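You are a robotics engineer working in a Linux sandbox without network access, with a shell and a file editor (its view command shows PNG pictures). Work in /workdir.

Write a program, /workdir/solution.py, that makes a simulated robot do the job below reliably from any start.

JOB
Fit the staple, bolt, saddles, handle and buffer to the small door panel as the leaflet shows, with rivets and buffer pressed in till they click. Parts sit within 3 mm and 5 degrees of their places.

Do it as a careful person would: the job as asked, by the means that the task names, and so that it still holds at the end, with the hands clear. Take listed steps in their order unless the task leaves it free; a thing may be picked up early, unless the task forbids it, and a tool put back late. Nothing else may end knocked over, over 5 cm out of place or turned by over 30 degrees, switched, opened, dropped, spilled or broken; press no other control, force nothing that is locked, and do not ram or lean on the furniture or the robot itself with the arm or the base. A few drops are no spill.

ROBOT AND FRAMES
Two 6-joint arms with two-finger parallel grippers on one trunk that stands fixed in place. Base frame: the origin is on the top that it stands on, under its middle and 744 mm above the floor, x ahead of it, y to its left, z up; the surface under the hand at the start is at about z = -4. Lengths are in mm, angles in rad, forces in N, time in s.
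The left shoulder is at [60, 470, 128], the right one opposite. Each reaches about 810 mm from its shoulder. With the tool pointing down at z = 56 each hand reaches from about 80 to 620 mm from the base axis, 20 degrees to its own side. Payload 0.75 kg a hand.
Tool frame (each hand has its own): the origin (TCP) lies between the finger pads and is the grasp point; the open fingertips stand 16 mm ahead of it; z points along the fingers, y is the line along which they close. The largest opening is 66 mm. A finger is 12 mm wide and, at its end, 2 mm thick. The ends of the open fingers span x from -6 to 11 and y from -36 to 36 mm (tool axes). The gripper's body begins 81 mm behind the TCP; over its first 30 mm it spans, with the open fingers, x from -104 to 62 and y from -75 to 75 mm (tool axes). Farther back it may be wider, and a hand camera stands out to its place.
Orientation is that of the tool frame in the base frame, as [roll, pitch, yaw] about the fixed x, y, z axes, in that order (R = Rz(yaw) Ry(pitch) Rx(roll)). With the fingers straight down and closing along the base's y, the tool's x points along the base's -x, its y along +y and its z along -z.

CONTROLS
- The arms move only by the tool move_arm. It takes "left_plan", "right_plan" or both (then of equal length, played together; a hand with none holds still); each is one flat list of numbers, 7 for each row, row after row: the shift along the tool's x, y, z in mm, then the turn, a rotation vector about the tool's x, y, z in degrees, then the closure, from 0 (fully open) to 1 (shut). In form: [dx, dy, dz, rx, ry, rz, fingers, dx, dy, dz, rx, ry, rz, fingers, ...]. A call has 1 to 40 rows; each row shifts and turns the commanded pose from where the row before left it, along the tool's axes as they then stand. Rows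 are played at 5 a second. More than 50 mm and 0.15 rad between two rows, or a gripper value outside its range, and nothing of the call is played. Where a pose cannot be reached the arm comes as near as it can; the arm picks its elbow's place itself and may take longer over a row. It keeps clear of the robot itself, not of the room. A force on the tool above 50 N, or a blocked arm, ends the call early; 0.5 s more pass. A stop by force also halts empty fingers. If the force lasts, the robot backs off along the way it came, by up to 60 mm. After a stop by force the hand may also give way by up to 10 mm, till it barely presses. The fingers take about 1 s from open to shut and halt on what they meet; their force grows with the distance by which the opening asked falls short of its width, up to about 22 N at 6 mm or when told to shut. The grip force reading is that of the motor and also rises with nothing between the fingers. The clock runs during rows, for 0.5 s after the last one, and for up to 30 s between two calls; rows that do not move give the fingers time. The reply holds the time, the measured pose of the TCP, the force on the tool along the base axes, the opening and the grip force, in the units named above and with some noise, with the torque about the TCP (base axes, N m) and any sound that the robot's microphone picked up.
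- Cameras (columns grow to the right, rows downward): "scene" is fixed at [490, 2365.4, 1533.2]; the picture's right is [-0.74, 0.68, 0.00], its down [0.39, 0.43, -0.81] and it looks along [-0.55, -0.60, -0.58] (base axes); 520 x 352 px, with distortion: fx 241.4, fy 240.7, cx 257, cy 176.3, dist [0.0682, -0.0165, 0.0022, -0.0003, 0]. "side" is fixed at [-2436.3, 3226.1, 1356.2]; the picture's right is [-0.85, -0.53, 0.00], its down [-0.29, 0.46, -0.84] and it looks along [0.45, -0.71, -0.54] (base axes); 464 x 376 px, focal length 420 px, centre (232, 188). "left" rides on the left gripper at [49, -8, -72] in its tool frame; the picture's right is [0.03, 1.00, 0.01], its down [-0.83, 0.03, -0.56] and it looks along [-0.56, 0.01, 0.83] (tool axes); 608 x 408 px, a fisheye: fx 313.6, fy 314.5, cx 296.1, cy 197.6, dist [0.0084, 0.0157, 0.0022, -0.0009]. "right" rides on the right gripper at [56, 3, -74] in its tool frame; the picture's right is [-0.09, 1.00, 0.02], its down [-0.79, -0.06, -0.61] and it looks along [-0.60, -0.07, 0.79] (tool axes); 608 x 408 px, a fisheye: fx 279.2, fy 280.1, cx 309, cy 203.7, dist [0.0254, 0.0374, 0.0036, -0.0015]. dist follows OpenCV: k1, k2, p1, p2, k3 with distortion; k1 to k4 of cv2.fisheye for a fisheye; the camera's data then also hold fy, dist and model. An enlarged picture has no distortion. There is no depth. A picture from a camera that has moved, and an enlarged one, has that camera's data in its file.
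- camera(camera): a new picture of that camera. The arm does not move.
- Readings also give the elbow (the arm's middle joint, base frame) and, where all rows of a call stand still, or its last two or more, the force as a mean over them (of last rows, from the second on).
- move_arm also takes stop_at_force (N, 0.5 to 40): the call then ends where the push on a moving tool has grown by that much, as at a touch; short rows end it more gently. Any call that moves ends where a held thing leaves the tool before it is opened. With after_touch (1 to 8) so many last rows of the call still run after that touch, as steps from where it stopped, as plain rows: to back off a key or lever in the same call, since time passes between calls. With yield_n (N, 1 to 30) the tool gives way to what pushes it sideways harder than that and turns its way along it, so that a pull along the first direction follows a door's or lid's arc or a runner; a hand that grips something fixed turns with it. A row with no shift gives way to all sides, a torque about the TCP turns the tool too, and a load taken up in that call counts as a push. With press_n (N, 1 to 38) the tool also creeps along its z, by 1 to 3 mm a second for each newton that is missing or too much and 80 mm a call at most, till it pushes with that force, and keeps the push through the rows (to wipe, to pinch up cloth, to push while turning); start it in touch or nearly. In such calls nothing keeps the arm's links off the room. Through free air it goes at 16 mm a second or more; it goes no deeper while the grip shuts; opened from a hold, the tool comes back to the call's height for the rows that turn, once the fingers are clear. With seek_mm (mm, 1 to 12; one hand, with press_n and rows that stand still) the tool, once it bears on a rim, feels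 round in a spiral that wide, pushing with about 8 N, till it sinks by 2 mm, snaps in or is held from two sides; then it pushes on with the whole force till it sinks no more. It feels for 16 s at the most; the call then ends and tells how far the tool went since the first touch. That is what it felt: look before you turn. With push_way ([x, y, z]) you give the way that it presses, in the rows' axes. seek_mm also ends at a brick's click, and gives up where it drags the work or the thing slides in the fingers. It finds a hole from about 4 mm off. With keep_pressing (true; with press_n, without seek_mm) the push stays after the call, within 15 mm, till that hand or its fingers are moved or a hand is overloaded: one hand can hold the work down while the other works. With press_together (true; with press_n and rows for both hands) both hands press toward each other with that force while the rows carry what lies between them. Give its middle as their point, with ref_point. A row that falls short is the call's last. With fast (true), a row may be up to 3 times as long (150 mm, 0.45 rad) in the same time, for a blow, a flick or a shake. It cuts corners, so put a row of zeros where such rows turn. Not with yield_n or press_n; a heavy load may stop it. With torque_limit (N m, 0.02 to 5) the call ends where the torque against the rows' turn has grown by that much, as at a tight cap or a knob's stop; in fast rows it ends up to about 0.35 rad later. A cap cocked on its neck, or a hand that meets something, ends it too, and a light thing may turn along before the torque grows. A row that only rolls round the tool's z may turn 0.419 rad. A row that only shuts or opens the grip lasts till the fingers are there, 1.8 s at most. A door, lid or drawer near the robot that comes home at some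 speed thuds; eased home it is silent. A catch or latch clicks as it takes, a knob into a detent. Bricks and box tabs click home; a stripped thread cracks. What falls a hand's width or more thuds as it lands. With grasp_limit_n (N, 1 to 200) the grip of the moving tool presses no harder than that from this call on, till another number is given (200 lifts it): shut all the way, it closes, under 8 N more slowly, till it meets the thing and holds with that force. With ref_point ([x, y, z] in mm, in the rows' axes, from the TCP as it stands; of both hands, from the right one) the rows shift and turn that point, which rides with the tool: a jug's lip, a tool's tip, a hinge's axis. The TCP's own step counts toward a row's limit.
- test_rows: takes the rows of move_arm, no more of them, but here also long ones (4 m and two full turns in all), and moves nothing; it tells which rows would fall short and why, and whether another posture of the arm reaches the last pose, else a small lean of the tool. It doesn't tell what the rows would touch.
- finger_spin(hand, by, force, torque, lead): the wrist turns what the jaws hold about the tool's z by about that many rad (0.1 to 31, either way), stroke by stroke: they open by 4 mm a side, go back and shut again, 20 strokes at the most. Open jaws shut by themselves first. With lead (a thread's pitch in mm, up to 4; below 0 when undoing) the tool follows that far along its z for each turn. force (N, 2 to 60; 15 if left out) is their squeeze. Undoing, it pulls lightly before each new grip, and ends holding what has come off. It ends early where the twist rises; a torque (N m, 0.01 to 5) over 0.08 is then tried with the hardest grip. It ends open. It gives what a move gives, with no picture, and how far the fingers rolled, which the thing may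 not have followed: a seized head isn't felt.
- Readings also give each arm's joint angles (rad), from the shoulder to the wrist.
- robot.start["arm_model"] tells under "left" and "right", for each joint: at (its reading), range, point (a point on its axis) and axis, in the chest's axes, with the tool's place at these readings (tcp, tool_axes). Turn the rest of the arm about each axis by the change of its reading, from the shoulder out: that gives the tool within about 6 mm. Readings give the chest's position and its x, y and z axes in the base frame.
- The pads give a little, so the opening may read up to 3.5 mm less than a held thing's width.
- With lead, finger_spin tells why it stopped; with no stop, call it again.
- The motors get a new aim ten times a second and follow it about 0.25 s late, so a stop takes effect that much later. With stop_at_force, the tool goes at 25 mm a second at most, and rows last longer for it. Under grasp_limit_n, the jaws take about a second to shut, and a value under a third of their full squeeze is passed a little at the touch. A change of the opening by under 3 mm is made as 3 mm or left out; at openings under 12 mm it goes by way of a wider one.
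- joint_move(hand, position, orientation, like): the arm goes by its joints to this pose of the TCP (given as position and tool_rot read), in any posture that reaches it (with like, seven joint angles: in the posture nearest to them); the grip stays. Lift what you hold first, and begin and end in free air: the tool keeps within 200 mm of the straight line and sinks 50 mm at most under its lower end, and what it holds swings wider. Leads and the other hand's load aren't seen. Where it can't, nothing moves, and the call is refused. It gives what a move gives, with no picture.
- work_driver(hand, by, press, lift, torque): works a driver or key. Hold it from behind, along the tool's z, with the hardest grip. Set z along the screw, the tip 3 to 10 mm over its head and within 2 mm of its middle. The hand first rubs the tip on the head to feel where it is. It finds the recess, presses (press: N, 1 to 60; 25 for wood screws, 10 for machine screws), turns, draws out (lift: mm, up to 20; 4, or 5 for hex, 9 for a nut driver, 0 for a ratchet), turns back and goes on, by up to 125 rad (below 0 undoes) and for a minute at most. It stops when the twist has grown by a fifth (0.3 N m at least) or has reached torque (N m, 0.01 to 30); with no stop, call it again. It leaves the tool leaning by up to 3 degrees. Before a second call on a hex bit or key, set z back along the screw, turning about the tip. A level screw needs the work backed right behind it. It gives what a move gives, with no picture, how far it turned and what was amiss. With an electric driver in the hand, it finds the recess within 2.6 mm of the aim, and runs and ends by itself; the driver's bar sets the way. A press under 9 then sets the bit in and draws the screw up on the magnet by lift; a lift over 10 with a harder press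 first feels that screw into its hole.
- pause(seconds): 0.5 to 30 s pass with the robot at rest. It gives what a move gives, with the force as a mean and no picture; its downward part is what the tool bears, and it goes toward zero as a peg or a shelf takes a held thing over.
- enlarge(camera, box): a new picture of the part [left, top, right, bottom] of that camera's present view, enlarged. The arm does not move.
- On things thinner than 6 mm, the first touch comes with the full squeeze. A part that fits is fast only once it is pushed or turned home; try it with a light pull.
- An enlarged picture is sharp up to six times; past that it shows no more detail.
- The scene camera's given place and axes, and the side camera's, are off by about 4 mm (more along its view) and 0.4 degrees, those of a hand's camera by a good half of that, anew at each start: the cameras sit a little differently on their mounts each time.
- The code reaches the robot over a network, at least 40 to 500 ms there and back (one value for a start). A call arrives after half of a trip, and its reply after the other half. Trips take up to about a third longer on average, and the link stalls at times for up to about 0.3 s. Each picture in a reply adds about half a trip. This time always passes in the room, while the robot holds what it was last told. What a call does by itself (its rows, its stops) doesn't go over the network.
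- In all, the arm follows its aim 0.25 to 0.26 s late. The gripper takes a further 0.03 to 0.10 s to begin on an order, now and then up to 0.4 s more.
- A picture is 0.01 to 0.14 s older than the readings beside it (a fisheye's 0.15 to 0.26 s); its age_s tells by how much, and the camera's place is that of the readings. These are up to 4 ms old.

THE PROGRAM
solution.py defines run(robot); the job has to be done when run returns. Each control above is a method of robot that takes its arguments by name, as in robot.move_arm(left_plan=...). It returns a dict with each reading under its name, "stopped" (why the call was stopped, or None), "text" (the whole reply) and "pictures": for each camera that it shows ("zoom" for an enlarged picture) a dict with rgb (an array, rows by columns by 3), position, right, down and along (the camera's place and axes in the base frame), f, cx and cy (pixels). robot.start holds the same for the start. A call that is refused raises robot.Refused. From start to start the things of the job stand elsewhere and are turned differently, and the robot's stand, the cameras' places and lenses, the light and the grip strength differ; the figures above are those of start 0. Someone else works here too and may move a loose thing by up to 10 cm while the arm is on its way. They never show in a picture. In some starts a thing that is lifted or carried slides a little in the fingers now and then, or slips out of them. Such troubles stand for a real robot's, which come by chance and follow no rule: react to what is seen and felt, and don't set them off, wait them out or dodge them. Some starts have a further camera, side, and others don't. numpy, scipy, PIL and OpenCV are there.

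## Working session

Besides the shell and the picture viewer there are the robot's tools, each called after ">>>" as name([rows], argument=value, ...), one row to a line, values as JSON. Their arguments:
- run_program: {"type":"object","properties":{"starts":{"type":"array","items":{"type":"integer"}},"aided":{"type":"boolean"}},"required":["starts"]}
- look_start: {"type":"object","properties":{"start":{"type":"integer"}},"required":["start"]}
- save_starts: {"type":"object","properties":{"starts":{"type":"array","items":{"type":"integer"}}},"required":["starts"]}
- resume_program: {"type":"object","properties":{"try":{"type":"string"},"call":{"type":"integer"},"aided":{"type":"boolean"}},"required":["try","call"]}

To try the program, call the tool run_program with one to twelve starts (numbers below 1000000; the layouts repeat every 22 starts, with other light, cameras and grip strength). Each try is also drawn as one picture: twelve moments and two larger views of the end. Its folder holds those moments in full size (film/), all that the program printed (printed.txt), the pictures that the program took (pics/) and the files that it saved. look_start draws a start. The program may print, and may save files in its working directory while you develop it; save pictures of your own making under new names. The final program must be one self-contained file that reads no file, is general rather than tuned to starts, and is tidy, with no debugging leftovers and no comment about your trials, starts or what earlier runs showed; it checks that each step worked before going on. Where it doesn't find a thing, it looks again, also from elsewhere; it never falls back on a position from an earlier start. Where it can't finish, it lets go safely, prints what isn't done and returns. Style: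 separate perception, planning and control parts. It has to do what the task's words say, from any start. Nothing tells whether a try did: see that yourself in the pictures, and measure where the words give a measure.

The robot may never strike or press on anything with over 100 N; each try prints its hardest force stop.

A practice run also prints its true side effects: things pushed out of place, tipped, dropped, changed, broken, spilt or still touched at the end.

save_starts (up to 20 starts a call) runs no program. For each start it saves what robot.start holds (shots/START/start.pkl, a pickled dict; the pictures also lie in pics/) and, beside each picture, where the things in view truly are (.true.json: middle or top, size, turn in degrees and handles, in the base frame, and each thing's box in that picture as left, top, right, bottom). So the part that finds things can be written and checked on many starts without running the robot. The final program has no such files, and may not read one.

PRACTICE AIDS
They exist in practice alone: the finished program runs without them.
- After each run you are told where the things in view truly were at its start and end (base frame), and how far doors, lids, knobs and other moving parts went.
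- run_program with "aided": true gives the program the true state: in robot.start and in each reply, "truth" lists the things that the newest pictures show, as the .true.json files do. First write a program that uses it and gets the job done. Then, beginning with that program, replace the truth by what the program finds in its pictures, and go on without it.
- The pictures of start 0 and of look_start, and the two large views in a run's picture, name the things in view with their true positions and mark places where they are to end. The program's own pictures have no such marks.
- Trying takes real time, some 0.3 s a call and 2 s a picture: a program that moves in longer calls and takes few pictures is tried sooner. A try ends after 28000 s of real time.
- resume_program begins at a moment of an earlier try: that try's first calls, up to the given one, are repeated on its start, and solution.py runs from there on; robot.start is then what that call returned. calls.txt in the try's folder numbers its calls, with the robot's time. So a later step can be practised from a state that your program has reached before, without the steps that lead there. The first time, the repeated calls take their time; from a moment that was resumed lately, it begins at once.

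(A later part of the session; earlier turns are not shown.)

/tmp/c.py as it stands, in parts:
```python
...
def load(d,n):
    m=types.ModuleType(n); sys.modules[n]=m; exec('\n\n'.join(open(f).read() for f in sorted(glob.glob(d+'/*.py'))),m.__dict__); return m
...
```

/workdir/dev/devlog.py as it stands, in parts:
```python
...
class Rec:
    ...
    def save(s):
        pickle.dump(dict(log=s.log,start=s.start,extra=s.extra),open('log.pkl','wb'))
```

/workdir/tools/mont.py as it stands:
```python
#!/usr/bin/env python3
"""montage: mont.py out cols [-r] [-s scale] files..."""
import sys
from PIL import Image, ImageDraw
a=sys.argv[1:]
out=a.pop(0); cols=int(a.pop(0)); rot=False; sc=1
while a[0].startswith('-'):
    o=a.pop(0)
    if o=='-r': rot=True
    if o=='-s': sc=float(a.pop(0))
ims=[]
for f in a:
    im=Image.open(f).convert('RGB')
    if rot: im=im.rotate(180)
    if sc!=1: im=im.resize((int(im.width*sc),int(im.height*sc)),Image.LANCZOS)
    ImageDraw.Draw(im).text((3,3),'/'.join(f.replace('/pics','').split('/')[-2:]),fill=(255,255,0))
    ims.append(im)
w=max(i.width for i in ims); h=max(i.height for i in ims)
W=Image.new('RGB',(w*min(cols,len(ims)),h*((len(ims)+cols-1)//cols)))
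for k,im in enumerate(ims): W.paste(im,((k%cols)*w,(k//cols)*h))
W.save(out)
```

View /tmp/a.jpg

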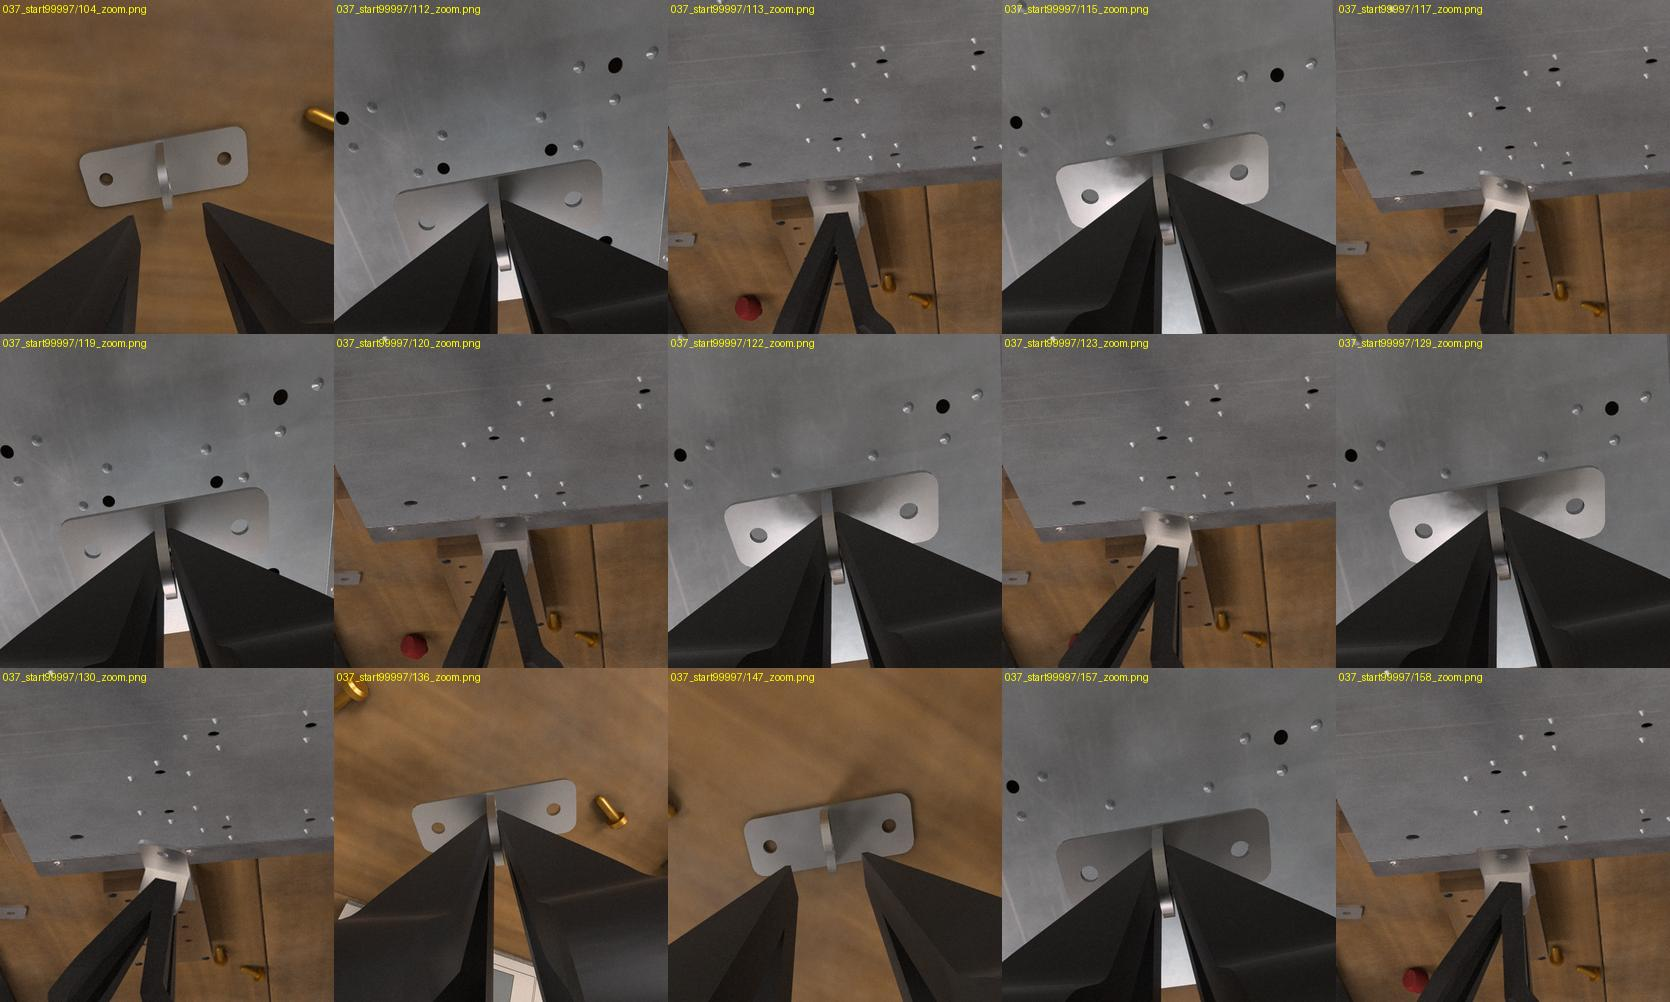

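```bash
cd /workdir && cat runs/034_*/printed.txt runs/037_*/printed.txt | sed -E 's/in row [0-9]+ \((left|right) hand\)//; s/the (left|right) arm/an arm/' | sort | uniq -c | sort -rn | cut -c1-110; grep -l "left the tool" runs/034_*/printed.txt runs/037_*/printed.txt | wc -l; ls dev | tr '\n' ' '; echo; grep -n "def find_leaflet" -A34 src/40_bench.py; cmp solution.py runs/037_start777777/solution.py && echo same
```

```text
     24 All parts are fitted, and the rivets and the buffer have clicked.
     15 Setback: an arm stopped : the held thing left the tool; the commanded pose is now the measured one
      4 Setback: an arm fell short
      3 Setback: the saddle is no longer where it was
      3 Setback: the rivet is no longer where it was
      1 Setback: the staple does not go into its seat
      1 Setback: the handle is no longer where it was
      1 Setback: the grip on the rivet failed
      1 Setback: the bolt cannot be set down as it sits in the hand
9
__pycache__ base0.py bench0.pkl bench1.pkl bench10.pkl bench11.pkl bench2.pkl bench3.pkl bench4.pkl bench5.pkl bench6.pkl bench7.pkl bench8.pkl bench9.pkl c0.py cal1.py cal2.py cal3.py cal4.py chk34.py chk37.py data.py devjob.py devlog.py fr1.py fr2.py lib.py logs.py measure.py off.py probe_body.py solution_031.py solution_034.py src_030 src_031 src_034 stats.py t_bench.py t_body.py t_cal.py t_cal2.py t_cal3.py t_cmd.py t_crop.py t_drift.py t_end.py t_exam.py t_exam2.py t_exam3.py t_fail.py t_held.py t_plan.py t_seated.py t_seed.py t_short.py t_stride.py t_sup.py x_cal.py x_ctl.py x_ctl2.py x_ctl3.py x_ctl4.py x_go.py x_pick.py x_press.py x_survey.py 
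193:    def find_leaflet(self):
194-        """Finds the leaflet's lower edge: a long step from wood to paper beyond the panel."""
195-        along, away = np.arange(-440, 441, 5.0), np.arange(95, 330, 2.0)
196-        floor = shifted(self.panel, -PANEL_TOP * self.scale * UP)
197-        cells = apply(floor, block(along, away, 0))
198-        votes, views = np.zeros(len(cells)), np.zeros(len(cells))
199-        for photo in self.overviews:
200-            shown = photo.shows(cells) & ~self.on_panel(photo.cast(photo.project(cells), self.panel[2, 3]), -3)
201-            pale = tint(photo.sample(photo.tone, photo.project(cells)), self.wood[photo.side])["steel"] > 0
202-            votes, views = votes + (shown & pale), views + shown
203-        paper = ((votes + 0.005) / (views + 0.01)).reshape(len(along), -1)
204-        best = 25
205-        for slant in np.arange(-9, 9.1, 0.5) * DEG:
206-            rows = np.arange(len(away)) + np.round(along * np.tan(slant) / 2).astype(int)[:, None]
207-            sheared = np.take_along_axis(paper, np.clip(rows, 0, len(away) - 1), 1)
208-            step = np.clip(2 * (sheared[:, 4:] - sheared[:, :-4]) - 1, 0, 1)
209-            row = step.sum(0).argmax()
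210-            if step[:, row].sum() > best:
211-                best = step[:, row].sum()
212-                runs, count = ndimage.label(sheared[:, row + 3:row + 6].mean(1) > 0.35)
213-                edge = along[runs == 1 + ndimage.sum(step[:, row], runs, range(1, count + 1)).argmax()]
214-                middle = (edge.mean(), away[row + 2] + edge.mean() * np.tan(slant), 0)
215-                self.leaflet = floor @ pose(turn(2, slant), middle), np.ptp(edge) + 8
216-
217-    def suspects(self, photo, thorough):
218-        """Rough sightings, in an overview, of parts that are not known yet."""
219-        relief, wood = self.relief(), self.wood[photo.side]
220-        density = photo.density(photo.cast(np.array(photo.rgb.shape[:2]) / 2, self.level))
221-        found = []
222-        for colour, pixel in coloured_spots(photo, wood, np.clip(density, 0.8, 3)):
223-            spot = photo.cast(pixel, self.panel[2, 3] + 4) - 4 * UP
224-            if not self.on_panel(spot):
225-                spot = photo.cast(pixel, self.level + 4) - 4 * UP
226-            elif colour == "steel":
227-                continue
same
```

```bash
cd /workdir && cat > dev/t_leaf.py <<'E'
"""The picture of each run that shows most of the leaflet, turned upright."""
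import sys,glob,json,numpy as np,cv2
from PIL import Image
out=[]
for d in sorted(glob.glob('/workdir/runs/037_*')):
    best=None
    Y,T=np.meshgrid(np.arange(270,-270,-1.25),np.arange(330,-10,-1.25))
    pts=np.stack([555+(T-150)*.5,Y,T*.866],-1).reshape(-1,3)
    for f in glob.glob(d+'/pics/*_zoom.json'):
        p=json.load(open(f)); R=np.array([p['right'],p['down'],p['along']]); c=(pts[::37]-p['position'])@R.T
        uv=c[:,:2]/np.maximum(c[:,2:],1e-3)*p['f']+[p['cx'],p['cy']]
        ok=(c[:,2]>1)&(uv>0).all(1)&(uv<[2*p['cx'],1.7*p['cy']]).all(1)
        s=ok.mean()*min(1,((np.array(p['position'])-[555,0,130])@[-.866,0,.5])/330)
        if best is None or s>best[0]: best=(s,f,p,R)
    s,f,p,R=best; c=(pts-p['position'])@R.T; uv=(c[:,:2]/np.maximum(c[:,2:],1e-3)*p['f']+[p['cx'],p['cy']]).reshape(Y.shape+(2,)).astype('f4')
    im=cv2.remap(np.array(Image.open(f[:-4]+'png').convert('RGB')),uv,None,cv2.INTER_LINEAR)
    Image.fromarray(im).save('/tmp/leaf%s.jpg'%d.split('start')[1],quality=92)
E
python3 dev/t_leaf.py && python3 tools/mont.py /tmp/a.jpg 4 /tmp/leaf{99992,99993,99994,99995,99996,99997,99998,99999,100000,100001,500017,777777}.jpg
```

```text
(no output)
```

View /tmp/a.jpg

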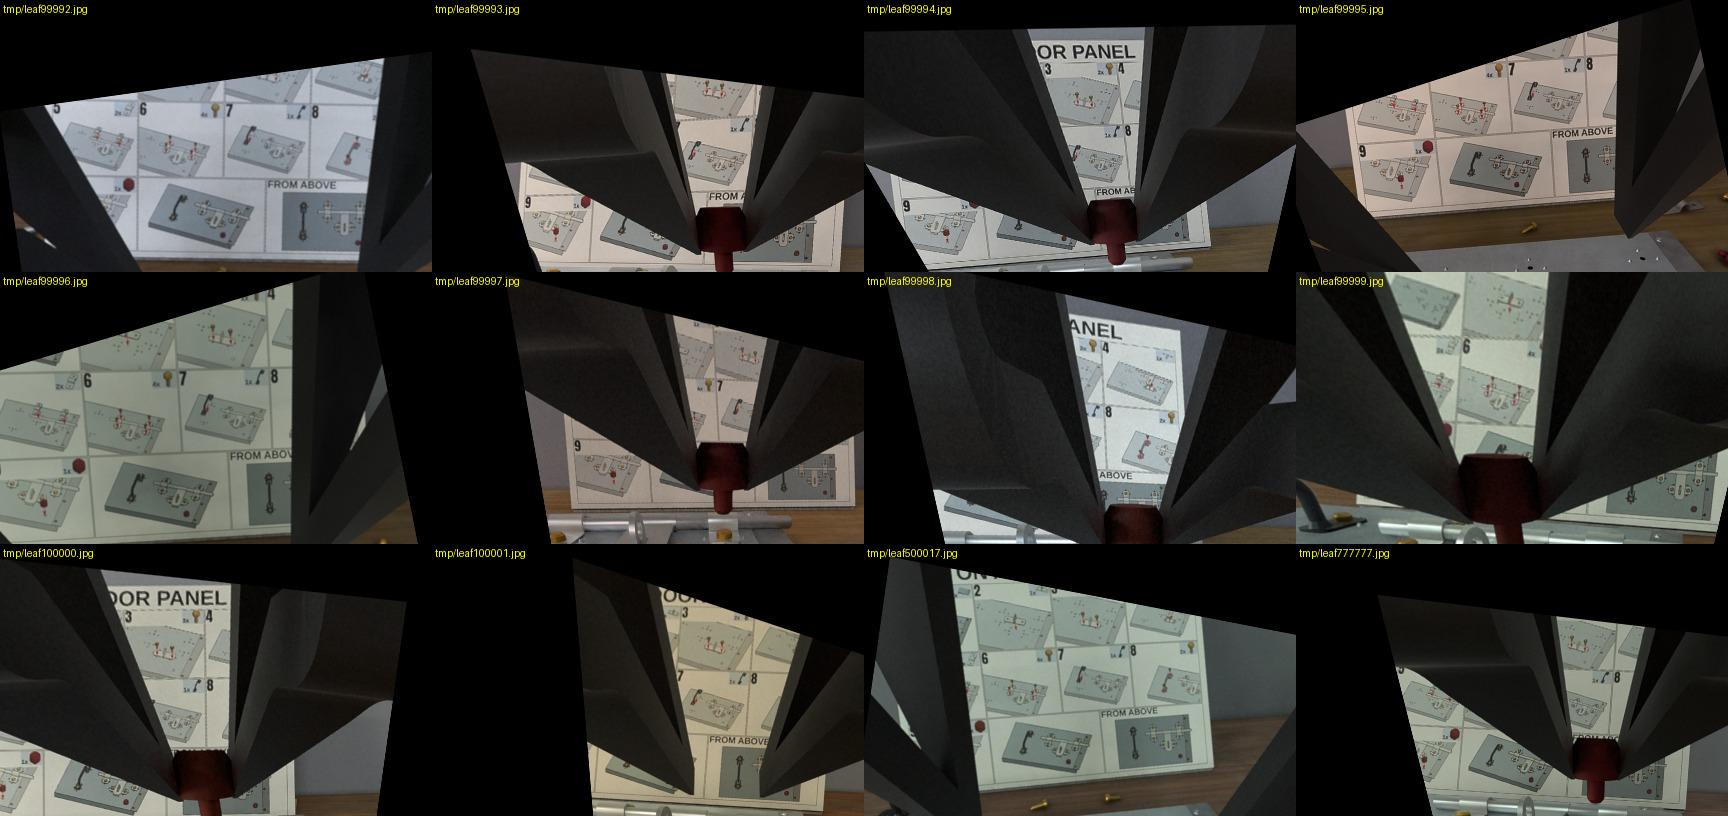

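```bash
cd /workdir && cmp solution.py runs/037_start777777/solution.py && cmp solution.py runs/034_start56/solution.py && echo "same as both tested batches"; wc -l solution.py; grep -nE "\bsay\(|\bshot\(|#DEV|checkpoint|watchdog|\bopen\(|truth|pickle|imwrite|\.save\(" solution.py | wc -l; grep -n "print(" solution.py; cat runs/034_*/printed.txt runs/037_*/printed.txt | grep -c "^All parts"; cat runs/034_*/printed.txt runs/037_*/printed.txt | grep -c "^Not done"
```

```text
same as both tested batches
2259 solution.py
0
2217:        print(f"Setback: {setback}")
2248:            print(f"Not done: part {SEATS.index(seat) + 1} of {len(SEATS)}, a {seat.name}, {state}.")
2250:            print("All parts are fitted, and the rivets and the buffer have clicked.")
24
0
```

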